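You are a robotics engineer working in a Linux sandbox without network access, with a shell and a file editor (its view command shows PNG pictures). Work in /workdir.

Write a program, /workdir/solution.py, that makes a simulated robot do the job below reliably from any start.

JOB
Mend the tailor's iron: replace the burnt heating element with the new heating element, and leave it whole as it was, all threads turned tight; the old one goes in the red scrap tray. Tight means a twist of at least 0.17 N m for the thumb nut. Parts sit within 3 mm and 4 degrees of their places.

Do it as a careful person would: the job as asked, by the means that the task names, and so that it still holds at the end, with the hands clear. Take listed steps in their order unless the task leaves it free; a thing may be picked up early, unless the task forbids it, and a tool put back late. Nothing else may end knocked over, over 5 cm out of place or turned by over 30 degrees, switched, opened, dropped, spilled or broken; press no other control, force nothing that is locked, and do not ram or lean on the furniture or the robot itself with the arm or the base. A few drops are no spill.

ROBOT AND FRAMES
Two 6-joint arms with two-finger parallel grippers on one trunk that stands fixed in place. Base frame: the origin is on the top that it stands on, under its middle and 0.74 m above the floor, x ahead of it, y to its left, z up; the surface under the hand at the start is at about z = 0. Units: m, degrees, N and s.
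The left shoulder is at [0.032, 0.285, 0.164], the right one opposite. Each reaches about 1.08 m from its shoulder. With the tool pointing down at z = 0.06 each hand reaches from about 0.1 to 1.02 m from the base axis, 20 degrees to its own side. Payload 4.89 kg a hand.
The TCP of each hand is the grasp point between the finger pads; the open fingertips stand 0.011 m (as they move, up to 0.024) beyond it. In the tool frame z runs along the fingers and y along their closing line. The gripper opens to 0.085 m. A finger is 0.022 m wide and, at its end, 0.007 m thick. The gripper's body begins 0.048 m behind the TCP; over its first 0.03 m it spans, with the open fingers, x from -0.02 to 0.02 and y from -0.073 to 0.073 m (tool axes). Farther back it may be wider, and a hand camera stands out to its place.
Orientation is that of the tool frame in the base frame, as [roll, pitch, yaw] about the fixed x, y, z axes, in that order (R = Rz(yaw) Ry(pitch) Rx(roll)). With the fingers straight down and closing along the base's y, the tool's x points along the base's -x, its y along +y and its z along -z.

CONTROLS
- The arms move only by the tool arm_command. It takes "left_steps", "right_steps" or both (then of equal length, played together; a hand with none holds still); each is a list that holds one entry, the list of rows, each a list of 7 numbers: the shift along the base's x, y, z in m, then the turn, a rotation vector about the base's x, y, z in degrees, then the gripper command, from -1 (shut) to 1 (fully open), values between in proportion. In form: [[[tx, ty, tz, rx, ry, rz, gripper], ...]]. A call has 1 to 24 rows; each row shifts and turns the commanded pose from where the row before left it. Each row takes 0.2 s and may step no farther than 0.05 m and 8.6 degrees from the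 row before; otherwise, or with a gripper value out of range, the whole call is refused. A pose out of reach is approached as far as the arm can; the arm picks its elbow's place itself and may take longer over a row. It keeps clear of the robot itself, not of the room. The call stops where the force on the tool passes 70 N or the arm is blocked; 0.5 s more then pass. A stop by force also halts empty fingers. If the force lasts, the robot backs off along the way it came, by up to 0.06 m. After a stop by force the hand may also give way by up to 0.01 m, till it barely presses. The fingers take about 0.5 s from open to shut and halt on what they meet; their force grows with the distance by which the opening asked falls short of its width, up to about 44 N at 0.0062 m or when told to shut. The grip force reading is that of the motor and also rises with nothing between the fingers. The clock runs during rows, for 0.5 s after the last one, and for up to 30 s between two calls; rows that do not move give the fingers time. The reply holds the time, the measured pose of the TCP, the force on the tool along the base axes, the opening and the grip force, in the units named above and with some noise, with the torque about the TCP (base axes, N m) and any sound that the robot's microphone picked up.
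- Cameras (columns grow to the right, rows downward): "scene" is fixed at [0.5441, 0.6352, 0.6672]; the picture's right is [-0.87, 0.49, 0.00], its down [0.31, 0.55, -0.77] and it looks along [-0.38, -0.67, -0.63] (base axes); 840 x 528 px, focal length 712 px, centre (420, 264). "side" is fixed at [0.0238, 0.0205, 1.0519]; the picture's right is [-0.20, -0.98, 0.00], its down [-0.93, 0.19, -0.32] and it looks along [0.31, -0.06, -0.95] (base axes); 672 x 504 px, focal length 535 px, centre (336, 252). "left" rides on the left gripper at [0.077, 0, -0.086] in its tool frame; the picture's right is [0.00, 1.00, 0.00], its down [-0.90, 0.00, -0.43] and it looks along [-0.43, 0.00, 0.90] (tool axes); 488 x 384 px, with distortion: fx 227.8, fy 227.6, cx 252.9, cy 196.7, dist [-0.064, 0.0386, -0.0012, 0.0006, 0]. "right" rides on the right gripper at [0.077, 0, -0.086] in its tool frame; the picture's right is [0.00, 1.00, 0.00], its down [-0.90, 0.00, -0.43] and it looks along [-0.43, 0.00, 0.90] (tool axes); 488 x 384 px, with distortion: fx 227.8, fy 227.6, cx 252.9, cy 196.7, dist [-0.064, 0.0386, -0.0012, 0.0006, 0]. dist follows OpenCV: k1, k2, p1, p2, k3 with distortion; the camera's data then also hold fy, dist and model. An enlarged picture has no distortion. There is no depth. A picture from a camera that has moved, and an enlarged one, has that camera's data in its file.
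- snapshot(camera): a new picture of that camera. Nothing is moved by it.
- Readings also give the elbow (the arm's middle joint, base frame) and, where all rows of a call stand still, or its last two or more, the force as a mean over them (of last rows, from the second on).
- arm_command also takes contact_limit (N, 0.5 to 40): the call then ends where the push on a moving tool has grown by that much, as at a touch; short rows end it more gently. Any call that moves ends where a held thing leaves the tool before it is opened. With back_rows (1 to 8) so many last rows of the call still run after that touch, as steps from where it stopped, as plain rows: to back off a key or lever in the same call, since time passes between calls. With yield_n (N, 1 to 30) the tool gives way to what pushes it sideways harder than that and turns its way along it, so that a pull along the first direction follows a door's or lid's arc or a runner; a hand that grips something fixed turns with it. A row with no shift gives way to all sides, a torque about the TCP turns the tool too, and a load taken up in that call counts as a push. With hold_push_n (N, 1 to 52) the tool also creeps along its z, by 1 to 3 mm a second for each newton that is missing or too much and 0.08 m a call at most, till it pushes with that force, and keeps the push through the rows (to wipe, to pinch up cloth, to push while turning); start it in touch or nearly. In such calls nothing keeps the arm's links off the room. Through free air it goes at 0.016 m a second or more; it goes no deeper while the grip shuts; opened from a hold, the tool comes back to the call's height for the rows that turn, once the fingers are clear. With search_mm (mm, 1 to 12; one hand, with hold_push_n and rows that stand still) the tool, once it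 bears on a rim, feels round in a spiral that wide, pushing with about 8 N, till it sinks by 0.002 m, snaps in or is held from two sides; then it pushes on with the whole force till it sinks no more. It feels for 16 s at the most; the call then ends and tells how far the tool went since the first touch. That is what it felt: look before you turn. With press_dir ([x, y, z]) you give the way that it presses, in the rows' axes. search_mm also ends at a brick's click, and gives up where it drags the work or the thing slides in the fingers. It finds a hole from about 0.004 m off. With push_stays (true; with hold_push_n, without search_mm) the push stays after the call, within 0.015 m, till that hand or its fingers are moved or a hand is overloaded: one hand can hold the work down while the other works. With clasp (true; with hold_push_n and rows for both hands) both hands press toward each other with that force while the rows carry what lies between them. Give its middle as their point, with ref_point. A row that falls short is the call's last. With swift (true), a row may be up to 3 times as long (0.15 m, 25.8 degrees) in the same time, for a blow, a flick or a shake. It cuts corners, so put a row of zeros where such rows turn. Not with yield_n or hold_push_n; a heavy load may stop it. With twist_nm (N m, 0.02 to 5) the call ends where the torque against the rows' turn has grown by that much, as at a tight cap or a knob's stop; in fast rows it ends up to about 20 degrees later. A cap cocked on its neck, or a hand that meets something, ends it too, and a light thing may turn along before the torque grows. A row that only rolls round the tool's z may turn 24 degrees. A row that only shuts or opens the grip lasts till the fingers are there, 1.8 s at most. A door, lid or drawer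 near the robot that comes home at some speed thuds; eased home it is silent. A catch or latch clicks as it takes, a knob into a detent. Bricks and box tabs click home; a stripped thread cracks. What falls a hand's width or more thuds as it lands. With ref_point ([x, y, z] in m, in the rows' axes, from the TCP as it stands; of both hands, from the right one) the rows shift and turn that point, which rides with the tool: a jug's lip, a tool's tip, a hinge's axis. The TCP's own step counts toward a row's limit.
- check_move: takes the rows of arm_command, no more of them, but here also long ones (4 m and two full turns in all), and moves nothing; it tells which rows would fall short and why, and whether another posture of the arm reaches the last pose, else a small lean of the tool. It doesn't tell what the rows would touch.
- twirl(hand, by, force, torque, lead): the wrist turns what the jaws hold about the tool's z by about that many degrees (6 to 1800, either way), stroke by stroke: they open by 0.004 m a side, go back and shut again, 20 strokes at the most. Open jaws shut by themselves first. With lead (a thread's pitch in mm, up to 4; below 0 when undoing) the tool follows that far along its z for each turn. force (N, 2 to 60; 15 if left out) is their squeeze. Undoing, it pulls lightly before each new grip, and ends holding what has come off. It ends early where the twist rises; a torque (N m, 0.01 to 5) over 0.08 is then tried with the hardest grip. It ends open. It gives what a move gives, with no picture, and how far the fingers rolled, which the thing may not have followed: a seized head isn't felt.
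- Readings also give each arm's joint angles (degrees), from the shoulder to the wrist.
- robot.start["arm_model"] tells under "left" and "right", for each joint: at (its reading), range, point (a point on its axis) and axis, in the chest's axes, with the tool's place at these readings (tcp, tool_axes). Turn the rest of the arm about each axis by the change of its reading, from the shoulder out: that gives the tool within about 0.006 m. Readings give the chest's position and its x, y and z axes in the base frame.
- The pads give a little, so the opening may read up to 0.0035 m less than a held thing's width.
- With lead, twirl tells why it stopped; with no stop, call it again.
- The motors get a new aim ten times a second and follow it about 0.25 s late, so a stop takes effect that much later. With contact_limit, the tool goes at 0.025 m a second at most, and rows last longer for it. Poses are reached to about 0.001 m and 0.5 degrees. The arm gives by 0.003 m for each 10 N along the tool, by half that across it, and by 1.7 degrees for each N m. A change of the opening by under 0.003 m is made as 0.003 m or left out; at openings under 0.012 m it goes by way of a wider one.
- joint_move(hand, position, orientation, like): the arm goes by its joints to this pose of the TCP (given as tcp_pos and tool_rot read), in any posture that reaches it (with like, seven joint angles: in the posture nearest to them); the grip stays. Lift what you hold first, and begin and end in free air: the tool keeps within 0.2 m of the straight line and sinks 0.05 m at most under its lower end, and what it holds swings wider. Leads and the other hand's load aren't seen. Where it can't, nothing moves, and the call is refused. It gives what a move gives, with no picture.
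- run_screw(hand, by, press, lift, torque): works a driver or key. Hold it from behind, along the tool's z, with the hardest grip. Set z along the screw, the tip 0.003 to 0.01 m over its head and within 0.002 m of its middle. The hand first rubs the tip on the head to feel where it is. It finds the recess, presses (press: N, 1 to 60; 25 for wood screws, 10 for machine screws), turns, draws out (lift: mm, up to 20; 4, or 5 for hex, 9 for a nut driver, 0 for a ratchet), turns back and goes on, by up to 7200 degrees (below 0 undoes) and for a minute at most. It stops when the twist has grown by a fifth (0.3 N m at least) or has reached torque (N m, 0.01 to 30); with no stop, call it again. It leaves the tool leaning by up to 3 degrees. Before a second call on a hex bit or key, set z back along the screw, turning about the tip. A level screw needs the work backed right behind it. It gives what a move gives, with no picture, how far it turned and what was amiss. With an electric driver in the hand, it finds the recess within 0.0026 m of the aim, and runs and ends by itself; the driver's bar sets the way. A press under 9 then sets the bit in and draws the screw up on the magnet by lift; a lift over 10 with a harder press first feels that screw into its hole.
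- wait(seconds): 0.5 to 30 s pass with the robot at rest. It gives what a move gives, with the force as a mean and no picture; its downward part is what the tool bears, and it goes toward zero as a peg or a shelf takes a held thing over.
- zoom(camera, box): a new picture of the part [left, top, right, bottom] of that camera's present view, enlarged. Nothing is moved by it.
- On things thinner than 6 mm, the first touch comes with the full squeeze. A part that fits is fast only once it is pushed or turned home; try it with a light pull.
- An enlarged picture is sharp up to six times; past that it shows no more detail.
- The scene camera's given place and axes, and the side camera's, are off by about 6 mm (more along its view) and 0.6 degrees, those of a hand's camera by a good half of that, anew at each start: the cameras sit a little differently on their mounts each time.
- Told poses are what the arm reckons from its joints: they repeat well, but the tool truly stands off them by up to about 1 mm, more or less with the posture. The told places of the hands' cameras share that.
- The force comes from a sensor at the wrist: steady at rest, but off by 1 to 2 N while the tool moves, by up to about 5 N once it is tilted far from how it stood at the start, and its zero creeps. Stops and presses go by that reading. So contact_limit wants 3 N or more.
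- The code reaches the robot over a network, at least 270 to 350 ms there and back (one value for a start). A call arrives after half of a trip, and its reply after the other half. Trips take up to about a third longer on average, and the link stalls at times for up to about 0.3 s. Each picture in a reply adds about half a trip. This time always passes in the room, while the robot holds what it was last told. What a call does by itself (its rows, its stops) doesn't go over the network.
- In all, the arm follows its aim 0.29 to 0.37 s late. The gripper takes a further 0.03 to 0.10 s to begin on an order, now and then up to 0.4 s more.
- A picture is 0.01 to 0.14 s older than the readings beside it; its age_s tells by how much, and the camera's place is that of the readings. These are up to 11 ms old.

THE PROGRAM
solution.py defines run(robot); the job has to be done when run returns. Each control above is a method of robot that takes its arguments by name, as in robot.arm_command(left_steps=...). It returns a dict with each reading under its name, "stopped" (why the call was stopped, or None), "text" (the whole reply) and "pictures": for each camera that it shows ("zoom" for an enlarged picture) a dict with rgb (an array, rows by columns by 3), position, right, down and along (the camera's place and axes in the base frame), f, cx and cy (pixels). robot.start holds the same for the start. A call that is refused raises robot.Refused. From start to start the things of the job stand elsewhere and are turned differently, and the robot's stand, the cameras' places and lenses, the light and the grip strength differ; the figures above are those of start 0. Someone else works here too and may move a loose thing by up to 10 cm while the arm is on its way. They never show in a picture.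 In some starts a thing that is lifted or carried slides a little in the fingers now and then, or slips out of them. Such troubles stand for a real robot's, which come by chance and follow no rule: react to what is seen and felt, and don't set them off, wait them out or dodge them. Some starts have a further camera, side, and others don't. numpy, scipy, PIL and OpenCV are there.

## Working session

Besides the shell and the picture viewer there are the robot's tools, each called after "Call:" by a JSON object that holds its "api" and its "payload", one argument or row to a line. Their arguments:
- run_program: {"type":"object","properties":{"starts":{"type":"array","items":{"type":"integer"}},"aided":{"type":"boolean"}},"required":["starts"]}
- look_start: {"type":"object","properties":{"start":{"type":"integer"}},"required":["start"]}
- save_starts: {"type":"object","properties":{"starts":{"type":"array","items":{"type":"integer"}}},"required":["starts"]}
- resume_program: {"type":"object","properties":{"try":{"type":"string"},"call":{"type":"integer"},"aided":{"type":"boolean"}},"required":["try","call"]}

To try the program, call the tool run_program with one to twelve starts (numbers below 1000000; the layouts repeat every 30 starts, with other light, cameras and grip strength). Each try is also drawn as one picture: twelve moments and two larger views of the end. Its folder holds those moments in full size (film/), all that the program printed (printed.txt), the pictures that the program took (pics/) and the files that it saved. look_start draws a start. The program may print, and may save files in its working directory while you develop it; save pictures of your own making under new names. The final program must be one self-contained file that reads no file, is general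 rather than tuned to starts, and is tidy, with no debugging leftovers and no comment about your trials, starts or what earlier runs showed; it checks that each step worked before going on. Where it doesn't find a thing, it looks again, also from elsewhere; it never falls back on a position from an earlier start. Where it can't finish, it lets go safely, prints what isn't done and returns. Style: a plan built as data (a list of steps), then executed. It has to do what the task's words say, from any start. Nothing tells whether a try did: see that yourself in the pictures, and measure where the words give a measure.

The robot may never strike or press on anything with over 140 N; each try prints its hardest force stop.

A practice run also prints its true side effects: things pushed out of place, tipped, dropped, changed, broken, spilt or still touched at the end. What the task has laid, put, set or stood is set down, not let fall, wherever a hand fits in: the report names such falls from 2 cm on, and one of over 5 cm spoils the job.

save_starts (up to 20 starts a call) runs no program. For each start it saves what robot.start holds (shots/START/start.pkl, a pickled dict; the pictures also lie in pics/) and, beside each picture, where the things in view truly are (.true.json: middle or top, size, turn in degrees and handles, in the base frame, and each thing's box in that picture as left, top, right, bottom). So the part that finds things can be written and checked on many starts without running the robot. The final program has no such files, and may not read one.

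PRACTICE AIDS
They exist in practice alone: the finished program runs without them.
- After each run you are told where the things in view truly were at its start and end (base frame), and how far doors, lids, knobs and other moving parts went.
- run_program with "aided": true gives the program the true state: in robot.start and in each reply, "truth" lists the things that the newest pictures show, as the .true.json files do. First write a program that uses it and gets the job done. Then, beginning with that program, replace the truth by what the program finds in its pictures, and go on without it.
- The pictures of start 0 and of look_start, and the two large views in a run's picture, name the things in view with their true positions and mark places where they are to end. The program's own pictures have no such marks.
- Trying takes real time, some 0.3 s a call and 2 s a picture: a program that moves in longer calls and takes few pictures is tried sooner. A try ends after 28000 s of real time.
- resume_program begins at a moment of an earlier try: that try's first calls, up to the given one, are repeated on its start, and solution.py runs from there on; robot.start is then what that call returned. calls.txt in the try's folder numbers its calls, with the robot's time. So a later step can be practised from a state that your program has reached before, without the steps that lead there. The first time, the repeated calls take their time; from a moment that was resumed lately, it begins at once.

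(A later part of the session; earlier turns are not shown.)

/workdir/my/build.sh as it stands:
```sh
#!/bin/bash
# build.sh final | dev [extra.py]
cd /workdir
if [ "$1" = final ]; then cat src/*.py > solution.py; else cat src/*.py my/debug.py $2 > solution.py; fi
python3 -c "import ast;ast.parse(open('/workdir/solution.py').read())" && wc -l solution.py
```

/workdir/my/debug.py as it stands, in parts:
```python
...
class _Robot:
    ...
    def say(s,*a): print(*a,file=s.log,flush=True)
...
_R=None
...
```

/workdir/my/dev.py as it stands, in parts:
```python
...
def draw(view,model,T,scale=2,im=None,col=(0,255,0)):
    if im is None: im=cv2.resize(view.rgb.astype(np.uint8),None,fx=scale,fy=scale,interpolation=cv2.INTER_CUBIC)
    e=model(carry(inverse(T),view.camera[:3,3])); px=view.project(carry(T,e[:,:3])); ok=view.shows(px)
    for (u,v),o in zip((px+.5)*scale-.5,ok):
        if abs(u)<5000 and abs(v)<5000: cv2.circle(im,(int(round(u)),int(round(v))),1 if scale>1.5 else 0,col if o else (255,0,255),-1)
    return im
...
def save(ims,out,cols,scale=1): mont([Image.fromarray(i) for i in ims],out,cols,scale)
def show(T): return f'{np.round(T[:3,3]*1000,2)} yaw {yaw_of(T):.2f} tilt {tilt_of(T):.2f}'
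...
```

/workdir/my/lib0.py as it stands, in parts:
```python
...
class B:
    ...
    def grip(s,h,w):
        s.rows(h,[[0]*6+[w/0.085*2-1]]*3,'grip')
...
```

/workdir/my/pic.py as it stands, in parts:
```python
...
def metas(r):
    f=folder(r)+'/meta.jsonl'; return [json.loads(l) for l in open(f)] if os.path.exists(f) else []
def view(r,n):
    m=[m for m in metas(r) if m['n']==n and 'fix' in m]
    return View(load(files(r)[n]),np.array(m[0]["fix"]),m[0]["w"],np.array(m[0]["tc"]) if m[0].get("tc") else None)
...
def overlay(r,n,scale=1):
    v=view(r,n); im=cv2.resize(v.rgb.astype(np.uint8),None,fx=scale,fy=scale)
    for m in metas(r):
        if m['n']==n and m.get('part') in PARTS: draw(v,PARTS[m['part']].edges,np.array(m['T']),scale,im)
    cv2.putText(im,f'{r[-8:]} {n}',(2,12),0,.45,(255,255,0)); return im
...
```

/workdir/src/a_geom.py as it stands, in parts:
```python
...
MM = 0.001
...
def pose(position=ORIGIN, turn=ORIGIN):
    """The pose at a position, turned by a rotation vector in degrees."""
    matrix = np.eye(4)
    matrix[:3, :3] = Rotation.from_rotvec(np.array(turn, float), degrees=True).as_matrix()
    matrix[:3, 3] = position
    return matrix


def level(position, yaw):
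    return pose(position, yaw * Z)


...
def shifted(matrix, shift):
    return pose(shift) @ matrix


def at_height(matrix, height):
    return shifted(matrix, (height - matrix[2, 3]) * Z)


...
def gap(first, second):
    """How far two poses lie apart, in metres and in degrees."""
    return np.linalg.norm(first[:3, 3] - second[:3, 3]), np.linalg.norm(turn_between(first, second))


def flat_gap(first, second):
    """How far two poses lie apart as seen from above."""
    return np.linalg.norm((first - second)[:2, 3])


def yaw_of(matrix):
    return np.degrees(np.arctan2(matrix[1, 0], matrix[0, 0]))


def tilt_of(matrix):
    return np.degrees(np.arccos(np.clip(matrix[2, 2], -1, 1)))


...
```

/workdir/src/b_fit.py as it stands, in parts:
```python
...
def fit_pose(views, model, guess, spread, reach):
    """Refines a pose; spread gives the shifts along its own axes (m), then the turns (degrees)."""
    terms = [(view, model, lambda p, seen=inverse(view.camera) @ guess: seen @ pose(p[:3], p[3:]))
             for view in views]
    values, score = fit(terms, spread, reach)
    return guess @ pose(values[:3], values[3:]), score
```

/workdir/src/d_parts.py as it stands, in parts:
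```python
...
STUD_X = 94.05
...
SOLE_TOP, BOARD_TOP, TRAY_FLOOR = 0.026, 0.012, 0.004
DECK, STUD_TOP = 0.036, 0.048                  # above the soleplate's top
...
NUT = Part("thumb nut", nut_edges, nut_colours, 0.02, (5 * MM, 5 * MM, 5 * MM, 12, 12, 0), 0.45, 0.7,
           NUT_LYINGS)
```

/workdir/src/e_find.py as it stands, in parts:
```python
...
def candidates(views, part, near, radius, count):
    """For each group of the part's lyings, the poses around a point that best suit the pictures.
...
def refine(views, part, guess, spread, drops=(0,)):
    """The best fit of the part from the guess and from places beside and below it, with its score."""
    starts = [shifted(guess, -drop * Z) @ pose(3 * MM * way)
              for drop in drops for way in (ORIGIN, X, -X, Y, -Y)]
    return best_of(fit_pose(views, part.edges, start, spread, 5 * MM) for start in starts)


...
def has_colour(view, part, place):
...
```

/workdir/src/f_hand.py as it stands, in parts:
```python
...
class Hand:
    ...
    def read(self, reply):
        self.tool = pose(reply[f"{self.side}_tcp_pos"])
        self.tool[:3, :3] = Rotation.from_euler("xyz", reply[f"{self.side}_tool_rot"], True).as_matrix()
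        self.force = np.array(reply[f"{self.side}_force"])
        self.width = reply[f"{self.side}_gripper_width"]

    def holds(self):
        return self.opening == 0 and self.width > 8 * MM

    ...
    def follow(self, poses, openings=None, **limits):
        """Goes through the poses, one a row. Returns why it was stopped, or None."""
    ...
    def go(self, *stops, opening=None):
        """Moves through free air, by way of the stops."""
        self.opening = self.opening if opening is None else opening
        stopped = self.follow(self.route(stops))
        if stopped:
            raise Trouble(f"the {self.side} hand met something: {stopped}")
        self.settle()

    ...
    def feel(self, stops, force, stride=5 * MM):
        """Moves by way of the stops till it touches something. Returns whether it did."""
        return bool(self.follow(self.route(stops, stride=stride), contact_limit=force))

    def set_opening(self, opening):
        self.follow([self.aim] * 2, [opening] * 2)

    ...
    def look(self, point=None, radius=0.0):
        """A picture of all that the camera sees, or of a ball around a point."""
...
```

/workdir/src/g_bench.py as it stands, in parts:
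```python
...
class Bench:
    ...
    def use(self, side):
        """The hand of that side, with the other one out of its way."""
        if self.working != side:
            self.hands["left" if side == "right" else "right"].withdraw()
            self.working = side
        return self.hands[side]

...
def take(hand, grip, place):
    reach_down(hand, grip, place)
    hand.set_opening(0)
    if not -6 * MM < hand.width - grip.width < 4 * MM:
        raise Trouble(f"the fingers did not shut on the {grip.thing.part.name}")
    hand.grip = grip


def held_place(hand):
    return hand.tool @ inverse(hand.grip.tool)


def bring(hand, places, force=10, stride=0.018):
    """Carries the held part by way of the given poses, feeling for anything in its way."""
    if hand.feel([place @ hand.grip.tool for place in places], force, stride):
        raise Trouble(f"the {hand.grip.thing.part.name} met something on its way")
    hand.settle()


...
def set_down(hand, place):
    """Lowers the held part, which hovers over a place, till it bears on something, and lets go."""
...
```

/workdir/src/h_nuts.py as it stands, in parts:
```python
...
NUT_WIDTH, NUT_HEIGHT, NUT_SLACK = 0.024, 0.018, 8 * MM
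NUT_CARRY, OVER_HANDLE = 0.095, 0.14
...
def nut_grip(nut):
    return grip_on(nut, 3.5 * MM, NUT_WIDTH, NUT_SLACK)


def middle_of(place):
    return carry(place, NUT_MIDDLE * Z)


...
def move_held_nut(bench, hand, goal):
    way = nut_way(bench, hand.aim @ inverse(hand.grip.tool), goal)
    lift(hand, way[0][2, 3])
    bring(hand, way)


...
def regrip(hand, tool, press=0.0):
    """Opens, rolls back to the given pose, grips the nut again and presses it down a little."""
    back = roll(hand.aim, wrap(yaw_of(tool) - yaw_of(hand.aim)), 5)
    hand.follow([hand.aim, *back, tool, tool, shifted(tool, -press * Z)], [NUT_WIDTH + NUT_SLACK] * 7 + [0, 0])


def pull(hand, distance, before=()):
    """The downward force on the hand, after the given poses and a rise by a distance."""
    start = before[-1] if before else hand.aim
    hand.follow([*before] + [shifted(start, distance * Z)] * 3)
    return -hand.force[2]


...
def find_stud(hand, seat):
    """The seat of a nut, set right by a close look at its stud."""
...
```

```bash
cd /workdir; sed -n '/===== 11/,/===== 12/p' runs/026_start16/log.txt | cut -c1-180 | tail -48; for r in 0 2 16 28; do echo == $r; sed -n '/===== 12/,$p' runs/026_start$r/log.txt | grep -E "measure_grip|find_stud|'contact_limit': 3\}|=====" | cut -c1-110; done
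```

```text
400 1359.6 l 24 d [0.1, -0.1, -48.0] 0 {'contact_limit': 8} -> [288.9, 35.0, 117.2] [179.4, 0.3, 90.2] F [-0.7, -3.0, -3.2] T [-0.23, -0.01, -0.04] w 0.0273 j6 -47.9  
401 1361.9 l 7 d [0.0, -0.0, -14.0] 0 {'contact_limit': 8} -> [289.2, 34.2, 109.6] [179.6, -0.2, 90.2] F [0.1, -2.1, -4.3] T [-0.11, -0.13, 0.02] w 0.0273 j6 -47.7 row 7 (left): to
402 zoom {'camera': 'left', 'box': [41, 33, 463, 365]} [new [290, 18, 38] -90 0] [hood [290, 26, 76] -90 0]
   # refine hood [289.3, 34.3, 26.3] y-89.8 t0.4 s0.90 guess [289.6, 34.1, 25.9] y-89.8 t0.3
   # measure_grip hood moved [-0.1, -0.3, 0.4] y0.0 t0.1
403 1365.4 l 2 d [0.0, 0.0, 0.0] 0  -> [288.8, 35.0, 110.0] [179.6, -0.1, 90.2] F [-0.9, 0.2, 0.5] T [-0.05, -0.12, 0.01] w 0.0528 j6 -47.7  
404 1367.3 l 4 d [0.0, 0.0, 100.0] 0  -> [288.6, 35.2, 210.0] [179.3, 0.1, 90.2] F [-0.6, 0.5, -0.3] T [-0.13, -0.1, -0.01] w 0.0528 j6 -47.7  
405 zoom {'camera': 'left', 'box': [112, 52, 390, 271]} 
   # refine hood [288.9, 37.1, 27.5] y-89.8 t0.9 s0.86 guess [289.5, 34.4, 26.0] y-89.7 t0.0
!!!!! the hood does not lie on its seat
406 1369.8 l 2 d [0.0, 0.0, 0.0] 0  -> [288.6, 35.2, 209.8] [179.4, 0.0, 90.2] F [-0.7, 0.4, -0.1] T [-0.09, -0.11, -0.01] w 0.0528 j6 -47.7  
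407 1371.1 l 1 d [0.0, 0.0, 10.2] 0  -> [288.7, 35.3, 219.9] [179.4, 0.1, 90.2] F [-0.4, 0.1, -0.4] T [-0.04, -0.07, -0.03] w 0.0528 j6 -47.7  
===== 11 put on the hood call 407 attempt 1
408 1376.0 l 19 d [-6.9, 24.8, 150.0] 90  -> [281.3, 61.0, 369.7] [-179.8, -2.7, -179.8] F [-0.5, -0.4, 0.4] T [0.02, -0.08, -0.02] w 0.0851 j6 38.9  
409 zoom {'camera': 'left', 'box': [0, 0, 488, 384]} 
   # refine hood [289.2, 36.8, 28.3] y-89.5 t1.5 s0.66 guess [289.3, 36.4, 27.7] y-89.5 t1.3
   # refine hood [350.8, 261.3, 27.9] y-172.3 t17.4 s0.72 guess [349.2, 264.0, 23.1] y-172.0 t16.0
   # locate hood 2 hits
410 1394.3 l 8 d [-23.1, -150.4, 0.1] 0  -> [258.7, -90.1, 370.0] [-179.9, 0.0, -179.8] F [-0.7, 0.6, 0.4] T [-0.11, -0.09, 0.0] w 0.0851 j6 54.7  
411 zoom {'camera': 'left', 'box': [0, 0, 488, 384]} 
   # refine hood [289.3, 36.1, 27.7] y-89.9 t1.2 s0.66 guess [289.6, 36.4, 25.9] y-89.7 t0.9
   # locate hood 1 hits
412 check_move every row is in reach
413 1415.6 l 19 d [27.5, 128.1, -159.4] -90  -> [286.1, 38.5, 210.3] [178.9, 0.4, 90.2] F [-0.5, 0.0, 0.5] T [-0.03, -0.07, 0.02] w 0.0525 j6 -47.8  
414 zoom {'camera': 'left', 'box': [112, 52, 392, 272]} 
   # refine hood [289.5, 35.1, 26.2] y-89.7 t0.7 s0.85 guess [289.3, 36.1, 27.7] y-89.9 t1.2
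415 1418.2 l 3 d [1.8, -4.7, -1.3] 0  -> [287.7, 33.1, 209.2] [179.3, -0.6, 90.2] F [-0.8, 0.3, -0.1] T [-0.07, -0.1, 0.0] w 0.0525 j6 -47.2  
416 1423.5 l 21 d [0.9, 1.0, -100.0] 0 {'contact_limit': 5} -> [288.3, 33.4, 109.7] [179.3, -0.5, 90.2] F [-0.4, 0.2, 0.5] T [-0.05, -0.07, 0.03] w 0.0525 j6 -47.3  
417 1425.8 l 2 d [0.0, 0.0, 0.0] 0  -> [288.5, 33.2, 109.5] [179.4, -0.5, 90.2] F [-1.3, -0.2, 0.5] T [-0.04, -0.31, 0.01] w 0.0273 j6 -47.3  
418 1430.3 l 17 d [0.0, 0.0, 64.6] 0 {'contact_limit': 14} -> [287.7, 34.2, 173.9] [179.5, -0.4, 90.2] F [-0.1, 0.0, -4.9] T [-0.05, -0.02, -0.02] w 0.0273 j6 -47.4  
419 zoom {'camera': 'left', 'box': [40, 32, 464, 366]} [new [290, 19, 38] -90 0] [hood [288, 26, 140] -90 0]
   # refine hood [288.2, 34.5, 90.5] y-89.8 t0.1 s0.96 guess [288.4, 34.8, 90.9] y-89.8 t0.6
   # measure_grip hood moved [0.2, -0.2, -0.4] y0.0 t0.6
420 1433.1 l 3 d [0.5, -0.1, -1.4] 0 {'contact_limit': 10} -> [288.8, 34.0, 172.4] [179.5, -0.4, 90.2] F [-0.9, 0.3, -4.8] T [-0.11, -0.12, 0.0] w 0.0273 j6 -47.5  
421 zoom {'camera': 'left', 'box': [40, 32, 463, 365]} [hood [289, 26, 138] -90 0]
   # refine hood [289.3, 34.6, 88.9] y-89.7 t0.2 s0.94 guess [289.3, 34.3, 89.0] y-89.8 t0.1
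   # measure_grip hood moved [-0.3, -0.1, -0.1] y0.0 t0.1
422 1436.0 l 2 d [0.0, -0.1, -7.9] 0 {'contact_limit': 10} -> [288.8, 33.4, 164.6] [179.5, -0.4, 90.2] F [-0.7, 0.6, -4.1] T [-0.11, -0.09, 0.02] w 0.0273 j6 -47.4  
423 1441.9 l 24 d [0.0, 0.2, -46.5] 0 {'contact_limit': 8} -> [288.6, 33.4, 119.1] [179.5, -0.4, 90.2] F [-0.7, 0.3, -4.3] T [-0.1, -0.1, 0.02] w 0.0273 j6 -47.4  
424 1444.4 l 8 d [0.0, 0.1, -15.5] 0 {'contact_limit': 8} -> [288.7, 33.3, 109.4] [179.4, -0.6, 90.2] F [-0.7, 0.5, -2.7] T [-0.21, -0.22, 0.05] w 0.0273 j6 -47.3 row 8 (left): tou
425 zoom {'camera': 'left', 'box': [40, 32, 463, 365]} [hood [289, 25, 76] -90 0]
   # refine hood [289.0, 34.4, 26.0] y-89.7 t0.5 s0.91 guess [289.3, 34.2, 25.9] y-89.7 t0.4
   # measure_grip hood moved [-0.2, -0.3, 0.1] y0.1 t0.2
426 1447.6 l 2 d [0.0, 0.0, 0.0] 0  -> [288.8, 33.3, 109.4] [179.5, -0.1, 90.2] F [-0.4, 0.3, 0.4] T [-0.08, -0.03, 0.0] w 0.0528 j6 -47.5  
427 1449.5 l 4 d [0.0, 0.0, 100.0] 0  -> [289.1, 33.5, 209.5] [179.4, -0.1, 90.2] F [-0.8, 0.4, 0.1] T [-0.09, -0.11, -0.01] w 0.0528 j6 -47.5  
428 zoom {'camera': 'left', 'box': [111, 50, 391, 270]} 
   # refine hood [288.8, 36.9, 27.2] y-89.7 t0.8 s0.85 guess [289.5, 34.4, 26.0] y-89.7 t0.0
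===== 12 screw on the heel nut call 428 attempt 0
== 0
===== 12 screw on the heel nut call 359 attempt 0
   # measure_grip thumb nut moved [0.7, -0.6, -0.3] y-0.0 t0.0
   # find_stud [240.5, 76.7, 62.0] y89.9 t0.0 guess [240.6, 77.5, 62.0] y89.9 t0.0
   # measure_grip thumb nut moved [-0.9, 0.2, -1.6] y-0.0 t0.0
375 1261.5 l 17 d [-0.2, -0.1, -16.2] 0 {'contact_limit': 3} -> [240.4, 76.5, 100.2] [-179.9, 0.1, 90.1] F [-0
   # measure_grip thumb nut moved [1.4, 0.2, 1.7] y-0.0 t0.0
   # find_stud [240.4, 76.5, 62.0] y89.9 t0.0 guess [240.6, 77.5, 62.0] y89.9 t0.0
   # measure_grip thumb nut moved [-0.5, -0.2, -0.0] y-0.0 t0.0
382 1275.3 l 17 d [-0.1, 0.2, -16.1] 0 {'contact_limit': 3} -> [240.6, 76.4, 99.4] [-179.9, 0.1, 89.6] F [-0.4
   # measure_grip thumb nut moved [0.4, 0.0, -0.0] y-0.0 t0.0
   # find_stud [240.5, 76.5, 62.0] y89.9 t0.0 guess [240.6, 77.5, 62.0] y89.9 t0.0
   # measure_grip thumb nut moved [-1.2, 0.1, -1.6] y0.0 t0.0
389 1289.2 l 16 d [-0.0, 0.1, -16.0] 0 {'contact_limit': 3} -> [239.8, 75.8, 94.5] [-179.9, 0.0, 90.1] F [-0.4
===== 13 screw on the tip nut call 458 attempt 0
   # measure_grip thumb nut moved [-1.0, 0.6, -1.3] y-0.0 t0.0
   # find_stud [240.3, -111.2, 62.0] y-90.1 t0.0 guess [240.2, -110.6, 62.0] y-90.1 t0.0
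   # measure_grip thumb nut moved [-0.3, 0.3, -1.3] y0.0 t0.0
475 1591.9 r 17 d [-0.1, 0.1, -16.4] 0 {'contact_limit': 3} -> [239.7, -112.6, 100.1] [-179.6, 0.0, -89.9] F [
   # measure_grip thumb nut moved [1.7, 0.1, 2.8] y0.0 t0.0
   # find_stud [240.2, -111.4, 62.0] y-90.1 t0.0 guess [240.2, -110.6, 62.0] y-90.1 t0.0
   # measure_grip thumb nut moved [0.5, -0.4, 0.2] y0.0 t0.0
482 1604.5 r 17 d [0.2, 0.1, -16.1] 0 {'contact_limit': 3} -> [239.7, -111.6, 99.7] [-179.8, -0.4, -90.4] F [0
   # measure_grip thumb nut moved [-0.3, 0.2, -0.1] y0.0 t0.0
   # find_stud [240.2, -111.1, 62.0] y-90.1 t0.0 guess [240.2, -110.6, 62.0] y-90.1 t0.0
   # measure_grip thumb nut moved [-0.2, 0.1, 0.3] y-0.0 t0.0
489 1617.5 r 17 d [-0.2, -0.2, -16.1] 0 {'contact_limit': 3} -> [239.7, -109.0, 100.0] [180.0, 0.3, -90.4] F [
494 1635.7 r 18 d [0.0, 0.0, -26.0] 0 {'contact_limit': 3} -> [295.0, -149.0, 36.5] [-179.8, -0.2, -179.9] F [
===== 13 screw on the tip nut call 498 attempt 1
   # measure_grip thumb nut moved [0.1, 0.7, 0.4] y0.0 t0.0
   # find_stud [240.3, -111.3, 62.0] y-90.1 t0.0 guess [240.2, -110.6, 62.0] y-90.1 t0.0
   # measure_grip thumb nut moved [-1.1, 0.1, -2.0] y-0.0 t0.0
514 1695.3 r 17 d [0.0, -0.1, -16.2] 0 {'contact_limit': 3} -> [239.6, -111.6, 99.2] [179.9, 0.0, -90.1] F [0.
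   # measure_grip thumb nut moved [0.4, 0.1, 0.6] y0.0 t0.0
   # find_stud [240.2, -111.3, 62.0] y-90.1 t0.0 guess [240.2, -110.6, 62.0] y-90.1 t0.0
   # measure_grip thumb nut moved [0.9, -0.2, 0.7] y-0.0 t0.0
521 1708.1 r 17 d [0.1, 0.0, -16.2] 0 {'contact_limit': 3} -> [239.6, -111.7, 99.4] [179.9, 0.0, -90.1] F [0.0
   # measure_grip thumb nut moved [0.0, -0.2, 0.4] y-0.0 t0.0
   # find_stud [240.2, -111.4, 62.0] y-90.1 t0.0 guess [240.2, -110.6, 62.0] y-90.1 t0.0
   # measure_grip thumb nut moved [-1.3, 0.2, -1.8] y0.0 t0.0
528 1721.5 r 16 d [-0.2, 0.1, -15.9] 0 {'contact_limit': 3} -> [239.3, -111.3, 94.3] [-180.0, 0.4, -90.1] F [0
===== 14 see that the burnt element is still in the tray call 597 attempt 0
===== 15 take the hands clear call 605 attempt 0
== 2
===== 12 screw on the heel nut call 505 attempt 0
   # measure_grip thumb nut moved [-0.1, -0.3, -0.4] y0.0 t0.0
   # find_stud [291.1, 25.5, 62.0] y90.0 t0.0 guess [291.2, 25.2, 62.0] y90.0 t0.0
   # measure_grip thumb nut moved [-0.1, 0.1, -0.3] y0.0 t0.0
521 1545.8 l 17 d [0.0, -0.2, -16.2] 0 {'contact_limit': 3} -> [290.9, 25.7, 99.3] [179.9, 0.0, 90.1] F [0.0, 
   # measure_grip thumb nut moved [-0.2, -0.0, -0.0] y0.0 t0.0
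   # find_stud [291.2, 25.3, 62.0] y90.0 t0.0 guess [291.2, 25.2, 62.0] y90.0 t0.0
   # measure_grip thumb nut moved [-0.0, -0.1, -0.2] y0.0 t0.0
528 1558.3 l 17 d [0.1, 0.0, -16.2] 0 {'contact_limit': 3} -> [290.8, 26.6, 100.0] [-180.0, 0.0, 89.6] F [-0.3
   # measure_grip thumb nut moved [-0.1, 0.1, -0.2] y0.0 t0.0
   # find_stud [291.3, 25.5, 62.0] y90.0 t0.0 guess [291.2, 25.2, 62.0] y90.0 t0.0
   # measure_grip thumb nut moved [0.1, -0.2, 0.2] y0.0 t0.0
535 1571.8 l 17 d [0.1, -0.0, -16.1] 0 {'contact_limit': 3} -> [290.6, 25.0, 94.1] [180.0, 0.0, 90.1] F [-1.5,
===== 13 screw on the tip nut call 604 attempt 0
   # measure_grip thumb nut moved [0.9, 0.7, -0.8] y0.0 t0.0
   # find_stud [290.5, -162.6, 62.0] y-90.0 t0.0 guess [291.1, -162.9, 62.0] y-90.0 t0.0
   # measure_grip thumb nut moved [0.1, 0.3, -0.1] y0.0 t0.0
621 1868.5 r 17 d [0.1, -0.1, -16.3] 0 {'contact_limit': 3} -> [289.6, -161.5, 95.1] [179.7, 0.1, -89.9] F [-1
===== 14 see that the burnt element is still in the tray call 690 attempt 0
===== 15 take the hands clear call 698 attempt 0
== 16
===== 12 screw on the heel nut call 428 attempt 0
   # measure_grip thumb nut moved [0.8, -0.1, 0.2] y0.0 t0.0
   # find_stud [288.9, 127.6, 62.0] y90.3 t0.0 guess [289.1, 128.4, 62.0] y90.3 t0.0
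   # measure_grip thumb nut moved [-1.3, 0.1, -1.7] y0.0 t0.0
444 1502.0 l 17 d [-0.1, 0.1, -16.1] 0 {'contact_limit': 3} -> [288.8, 127.3, 99.5] [-180.0, 0.0, 90.3] F [-0.
   # measure_grip thumb nut moved [0.4, 0.1, 0.8] y0.0 t0.0
   # find_stud [289.0, 126.7, 62.0] y90.3 t0.0 guess [289.1, 128.4, 62.0] y90.3 t0.0
   # measure_grip thumb nut moved [0.6, -0.0, 1.5] y0.0 t0.0
451 1515.4 l 17 d [0.2, 0.1, -16.2] 0 {'contact_limit': 3} -> [288.9, 127.0, 94.3] [-180.0, 0.0, 90.3] F [-0.7
===== 13 screw on the tip nut call 520 attempt 0
   # measure_grip thumb nut moved [-1.0, 0.4, -2.4] y0.0 t0.0
   # find_stud [289.8, -60.1, 62.0] y-89.7 t0.0 guess [290.0, -59.7, 62.0] y-89.7 t0.0
   # measure_grip thumb nut moved [0.3, 0.1, 0.7] y0.0 t0.0
537 1824.6 r 17 d [0.0, -0.1, -16.2] 0 {'contact_limit': 3} -> [289.4, -60.4, 95.1] [-179.9, 0.1, -89.9] F [-0
===== 14 see that the burnt element is still in the tray call 606 attempt 0
===== 15 take the hands clear call 614 attempt 0
== 28
===== 12 screw on the heel nut call 298 attempt 0
   # measure_grip thumb nut moved [-1.2, -0.2, -1.5] y0.0 t0.0
   # find_stud [291.4, -24.8, 62.0] y90.4 t0.0 guess [290.7, -24.6, 62.0] y90.4 t0.0
   # measure_grip thumb nut moved [0.7, -0.4, 0.2] y0.0 t0.0
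314 1019.5 l 17 d [-0.2, 0.0, -16.3] 0 {'contact_limit': 3} -> [290.7, -24.5, 95.0] [-179.9, 0.1, 90.5] F [-0.
===== 13 screw on the tip nut call 383 attempt 0
   # measure_grip thumb nut moved [-0.4, 0.8, -0.2] y-0.0 t0.0
   # find_stud [289.9, -212.6, 62.0] y-89.6 t0.0 guess [291.9, -212.7, 62.0] y-89.6 t0.0
   # measure_grip thumb nut moved [0.1, -0.2, -0.5] y-0.0 t0.0
401 1324.1 r 17 d [0.1, -0.2, -16.3] 0 {'contact_limit': 3} -> [288.7, -212.5, 93.4] [-179.9, 0.0, -89.8] F [1
===== 14 see that the burnt element is still in the tray call 470 attempt 0
===== 15 take the hands clear call 478 attempt 0
```

```bash
cd /workdir; cat > /tmp/t10.py <<'E'
import sys; sys.path.insert(0,'/workdir/my')
from pic import *
r='026_start2'; V=[view(r,279),view(r,281)]
T=pose((.2905,-.1623,.068))
p,s=refine(V,NUT,T,(5*MM,5*MM,5*MM,0,0,0)); print(show(p),s)
g=np.array([m for m in metas(r) if m['n']==277 and 'T' in m][0]['T'])
for c in candidates(V,NUT,g[:3,3],.03,2):
    q,s=fit_pose(V,nut_edges,c,NUT.spread,6*MM); print(np.round(middle_of(c)*1e3),round(tilt_of(c)),'->',np.round(middle_of(q)*1e3,1),round(tilt_of(q)),round(s,2),[has_colour(v,NUT,q) for v in V])
v=view('026_start16',409)
ms=[m for m in metas('026_start16') if m['n']==409 and 'T' in m]
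im=cv2.resize(v.rgb.astype(np.uint8),None,fx=1,fy=1)
save([draw(V[0],nut_edges,p,1),draw(V[1],nut_edges,p,1),overlay('026_start16',409)],'/tmp/m.png',3,1)
E
python3 /tmp/t10.py
```

```text
[ 290.44 -162.53   68.03] yaw 0.00 tilt 0.00 0.6988527660609636
[ 291. -161.   39.] 0 -> [ 289.8 -161.6   38.9] 3 0.44 [np.True_, np.True_]
[ 296. -160.   71.] 0 -> [ 294.2 -160.7   69.4] 5 0.38 [np.True_, np.False_]
[ 290. -161.   39.] 180 -> [ 289.8 -161.6   42.6] 179 0.36 [np.False_, np.False_]
[ 285. -160.   33.] 180 -> [ 286.6 -160.9   32.2] 176 0.33 [np.False_, np.False_]
[ 296. -160.   73.] 90 -> [ 295.1 -159.1   72.1] 92 0.3 [np.True_, np.False_]
[ 290. -161.   41.] 90 -> [ 289.6 -162.3   41.3] 89 0.28 [np.False_, np.True_]
[ 290. -160.   37.] 40 -> [ 290.7 -160.8   39.5] 36 0.32 [np.True_, np.True_]
[ 295. -161.   75.] 40 -> [ 293.6 -160.7   72.6] 40 0.3 [np.True_, np.False_]
[ 290. -163.   38.] 140 -> [ 290.3 -161.8   41.6] 138 0.35 [np.False_, np.False_]
[ 296. -160.   76.] 140 -> [ 296.3 -161.    75.1] 139 0.3 [np.False_, np.False_]
```

View /tmp/m.png

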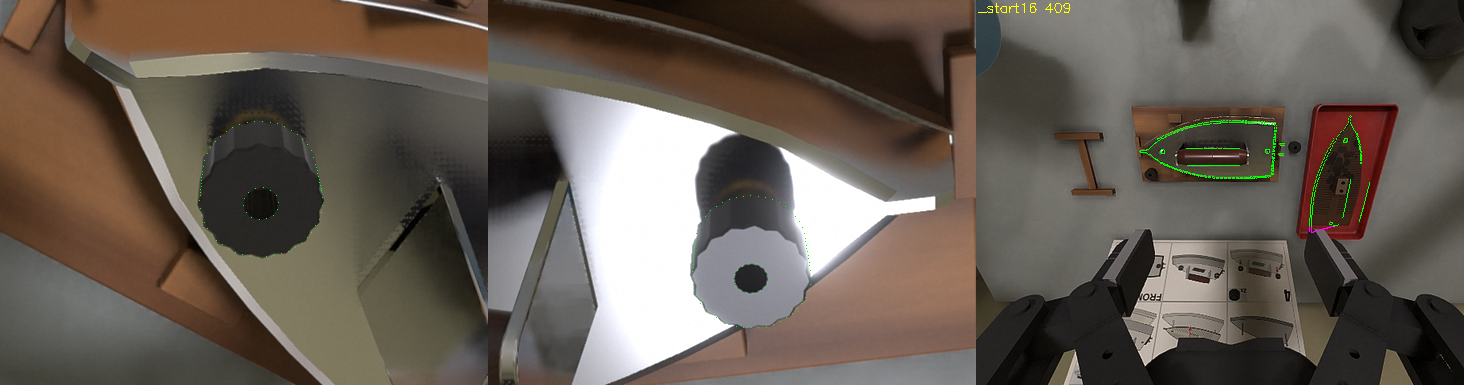

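```bash
cd /workdir; cat > my/ed.py <<'E'
import glob
def sub(a,b):
    hits=[p for p in sorted(glob.glob('/workdir/src/*.py')) if a in open(p).read()]
    assert len(hits)==1 and open(hits[0]).read().count(a)==1,(hits,a)
    s=open(hits[0]).read(); open(hits[0],'w').write(s.replace(a,b))
E
python3 - <<'E'
import sys; sys.path.insert(0,'/workdir/my')
from ed import sub
sub('''    regrip(hand, tool)
    at_rest = pull(hand, 0)
''','''    hand.set_opening(NUT_WIDTH + NUT_SLACK)
    at_rest = pull(hand, 0)
''')
sub("if held_back < 1.2 and pull(hand, 2 * MM) - at_rest < 2.5:","if held_back < 1.5 and pull(hand, 2 * MM) - at_rest < 3.5:")
sub('''    fits = [fit_pose(views, NUT.edges, start, NUT.spread, 6 * MM)
            for start in [guess, *candidates(views, NUT, guess[:3, 3], 0.03, 2)]]
''','''    on_studs = [bench.iron @ pose((x * MM, 0, DECK + rise * MM)) for x in (-STUD_X, STUD_X) for rise in (0, 6)]
    fits = [fit_pose(views, NUT.edges, start, NUT.spread, 6 * MM)
            for start in [guess, *on_studs, *candidates(views, NUT, guess[:3, 3], 0.03, 2)]]
''')
sub("(0, 6, 12, 24, 30, 62]" .replace("(","[",1),"[0, 6, 12, 24, 30, 62, 68]")
sub("key=lambda result: -result[1]):\n        if (any(is_shown","key=lambda result: 0.5 * flat_gap(result[0], pose(near)) - result[1]):\n        if (any(is_shown")
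sub("[thing.place])[:1]:","[thing.place])[:2]:")
sub("LOOSE, 0.4, 0.35, FLAT","LOOSE, 0.5, 0.35, FLAT")
sub("gap(place, bench.iron), (3 * MM, 3))","gap(place, bench.iron), (6 * MM, 3))")
E
cat > my/x_search.py <<'E'
def _exp(bench,nut):
    hand, seat = bench.use(nut.side), bench.seat(nut)
    take(hand, nut_grip(nut), level((*nut.place[:2, 3], nut.home[2, 3]), yaw_of(nut.home)))
    move_held_nut(bench, hand, seat)
    goal = find_stud(hand, seat)
    for off,mm,n in (((0,0),4,8),((1.2,0),4,8),((0,-1.5),4,8),((-2,1),4,8),((2,2),4,8),((-3,0),5,8),((0,3),5,5),((1.5,-1),3,5),((0,0),3,5),((-1,0),6,10)):
        g=goal@pose(np.array((*off,0))*MM)
        _R.say('   # TRIAL',off,mm,n)
        bring(hand, [at_height(g, NUT_CARRY-.01), shifted(g, 14 * MM * Z)], 4, 3 * MM)
        hand.feel([g @ hand.grip.tool], 3, 1 * MM)
        if held_place(hand)[2, 3] > SOLE_TOP + STUD_TOP - 3 * MM:
            hand.follow([hand.aim]*3,hold_push_n=n,search_mm=mm); hand.aim=hand.tool
            hand.look(held_place(hand)[:3,3],.03)
        hand.go(at_height(hand.aim,0.112))
    move_held_nut(bench, hand, nut.home); set_down(hand, nut.home)
PLAN=PLAN[:7]+[('exp',_exp,'heel nut')]
_MAXTROUBLE=1
E
my/build.sh dev my/x_search.py
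```

```text
1617 solution.py
```

Call:
{"api": "run_program", "payload": {
  "starts": [0,2],
  "aided": true
}}

```text
start 0: the program ran to its end; ended at 159 s after 58 calls; force stops 0; side effects: none; picture: runs/027_start0/film.png
truly, at the start (base frame, m): new heating element middle [0.265, -0.315, 0.024], turned -99.0 degrees; iron hood middle [0.24, -0.026, 0.076], turned -90.0 degrees; thumb nut middle [0.24, 0.076, 0.071], turned -90.0 degrees; thumb nut middle [0.24, -0.112, 0.071], turned -90.0 degrees; red scrap tray inside top [0.305, 0.245, 0.004], turned -90.0 degrees; leaflet middle [0.531, -0.128, 0.133], turned -90.0 degrees; scrap tray middle [0.305, 0.245, 0.014], turned -90.0 degrees
truly, at the end (base frame, m): new heating element middle [0.265, -0.315, 0.024], turned -99.0 degrees; iron hood middle [0.24, -0.026, 0.076], turned -90.0 degrees; thumb nut middle [0.241, 0.076, 0.071], turned -90.0 degrees; thumb nut middle [0.24, -0.112, 0.071], turned -90.0 degrees; red scrap tray inside top [0.305, 0.245, 0.004], turned -90.0 degrees; iron soleplate middle [0.24, -0.035, 0.043], turned -90.0 degrees; scrap tray middle [0.305, 0.245, 0.014], turned -90.0 degrees; leaflet middle [0.531, -0.128, 0.133], turned -90.0 degrees; element rest middle [0.28, -0.29, 0.007], turned -90.0 degrees
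[48] take off the heel nut: the part is no longer between the fingers
[58] the part is no longer between the fingers
DEV STOP
calls 58 time 158.7 MB 177

start 2: the program ran to its end; ended at 152 s after 58 calls; force stops 0; side effects: none; picture: runs/027_start2/film.png
truly, at the start (base frame, m): new heating element middle [0.204, -0.3, 0.022], turned -178.0 degrees; iron hood middle [0.29, -0.076, 0.076], turned -90.0 degrees; thumb nut middle [0.29, 0.026, 0.071], turned -90.0 degrees; thumb nut middle [0.29, -0.162, 0.071], turned -90.0 degrees; red scrap tray inside top [0.355, 0.195, 0.004], turned -90.0 degrees; leaflet middle [0.589, -0.227, 0.133], turned -89.0 degrees; scrap tray middle [0.355, 0.195, 0.014], turned -90.0 degrees; element rest middle [0.33, -0.34, 0.007], turned -90.0 degrees
truly, at the end (base frame, m): new heating element middle [0.204, -0.3, 0.022], turned -178.0 degrees; iron hood middle [0.29, -0.076, 0.076], turned -90.0 degrees; thumb nut middle [0.29, 0.026, 0.071], turned -90.0 degrees; thumb nut middle [0.29, -0.162, 0.071], turned -90.0 degrees; red scrap tray inside top [0.355, 0.195, 0.004], turned -90.0 degrees; iron soleplate middle [0.29, -0.085, 0.043], turned -90.0 degrees; scrap tray middle [0.355, 0.195, 0.014], turned -90.0 degrees; element rest middle [0.33, -0.34, 0.007], turned -90.0 degrees; leaflet middle [0.589, -0.227, 0.133], turned -89.0 degrees
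[48] take off the heel nut: the part is no longer between the fingers
[58] the part is no longer between the fingers
DEV STOP
calls 58 time 151.6 MB 170
```

```bash
cd /workdir; python3 - <<'E'
import sys; sys.path.insert(0,'/workdir/my')
from ed import sub
sub("(self.grip and not self.holds()):","(self.grip and self.opening == 0 and not self.holds()):")
E
my/build.sh dev my/x_search.py
```

```text
1617 solution.py
```

Call:
{"api": "run_program", "payload": {
  "starts": [0,2],
  "aided": true
}}

```text
start 0: the program ran to its end; ended at 409 s after 149 calls; force stops 0; side effects: none; picture: runs/028_start0/film.png
truly, at the start (base frame, m): new heating element middle [0.265, -0.315, 0.024], turned -99.0 degrees; iron hood middle [0.24, -0.026, 0.076], turned -90.0 degrees; thumb nut middle [0.24, 0.076, 0.071], turned -90.0 degrees; thumb nut middle [0.24, -0.112, 0.071], turned -90.0 degrees; red scrap tray inside top [0.305, 0.245, 0.004], turned -90.0 degrees; leaflet middle [0.531, -0.128, 0.133], turned -90.0 degrees; scrap tray middle [0.305, 0.245, 0.014], turned -90.0 degrees
truly, at the end (base frame, m): new heating element middle [0.265, -0.315, 0.024], turned -99.0 degrees; iron hood middle [0.239, -0.025, 0.076], turned -90.0 degrees; thumb nut middle [0.249, 0.061, 0.073], turned -162.0 degrees; thumb nut middle [0.239, -0.111, 0.071], turned -90.0 degrees; red scrap tray inside top [0.305, 0.245, 0.004], turned -90.0 degrees; iron soleplate middle [0.239, -0.034, 0.043], turned -90.0 degrees; scrap tray middle [0.305, 0.245, 0.014], turned -90.0 degrees; leaflet middle [0.531, -0.128, 0.133], turned -90.0 degrees; element rest middle [0.28, -0.29, 0.007], turned -90.0 degrees
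[143] exp: the thumb nut met something on its way
[149] the fingers met something beside the thumb nut
DEV STOP
calls 149 time 408.8 MB 170

start 2: the program ran to its end; ended at 421 s after 157 calls; force stops 0; side effects: tailor hood is still touched; picture: runs/028_start2/film.png
truly, at the start (base frame, m): new heating element middle [0.204, -0.3, 0.022], turned -178.0 degrees; iron hood middle [0.29, -0.076, 0.076], turned -90.0 degrees; thumb nut middle [0.29, 0.026, 0.071], turned -90.0 degrees; thumb nut middle [0.29, -0.162, 0.071], turned -90.0 degrees; red scrap tray inside top [0.355, 0.195, 0.004], turned -90.0 degrees; leaflet middle [0.589, -0.227, 0.133], turned -89.0 degrees; scrap tray middle [0.355, 0.195, 0.014], turned -90.0 degrees; element rest middle [0.33, -0.34, 0.007], turned -90.0 degrees
truly, at the end (base frame, m): new heating element middle [0.204, -0.3, 0.022], turned -178.0 degrees; iron hood middle [0.29, -0.075, 0.076], turned -90.0 degrees; thumb nut middle [0.295, 0.023, 0.078], turned -119.0 degrees; thumb nut middle [0.29, -0.161, 0.071], turned -90.0 degrees; red scrap tray inside top [0.355, 0.195, 0.004], turned -90.0 degrees; iron soleplate middle [0.29, -0.084, 0.043], turned -90.0 degrees; scrap tray middle [0.355, 0.195, 0.014], turned -90.0 degrees; element rest middle [0.33, -0.34, 0.007], turned -90.0 degrees; leaflet middle [0.589, -0.227, 0.133], turned -89.0 degrees
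[151] exp: the thumb nut met something on its way
[157] the fingers met something beside the thumb nut
DEV STOP
calls 157 time 421.0 MB 170
```

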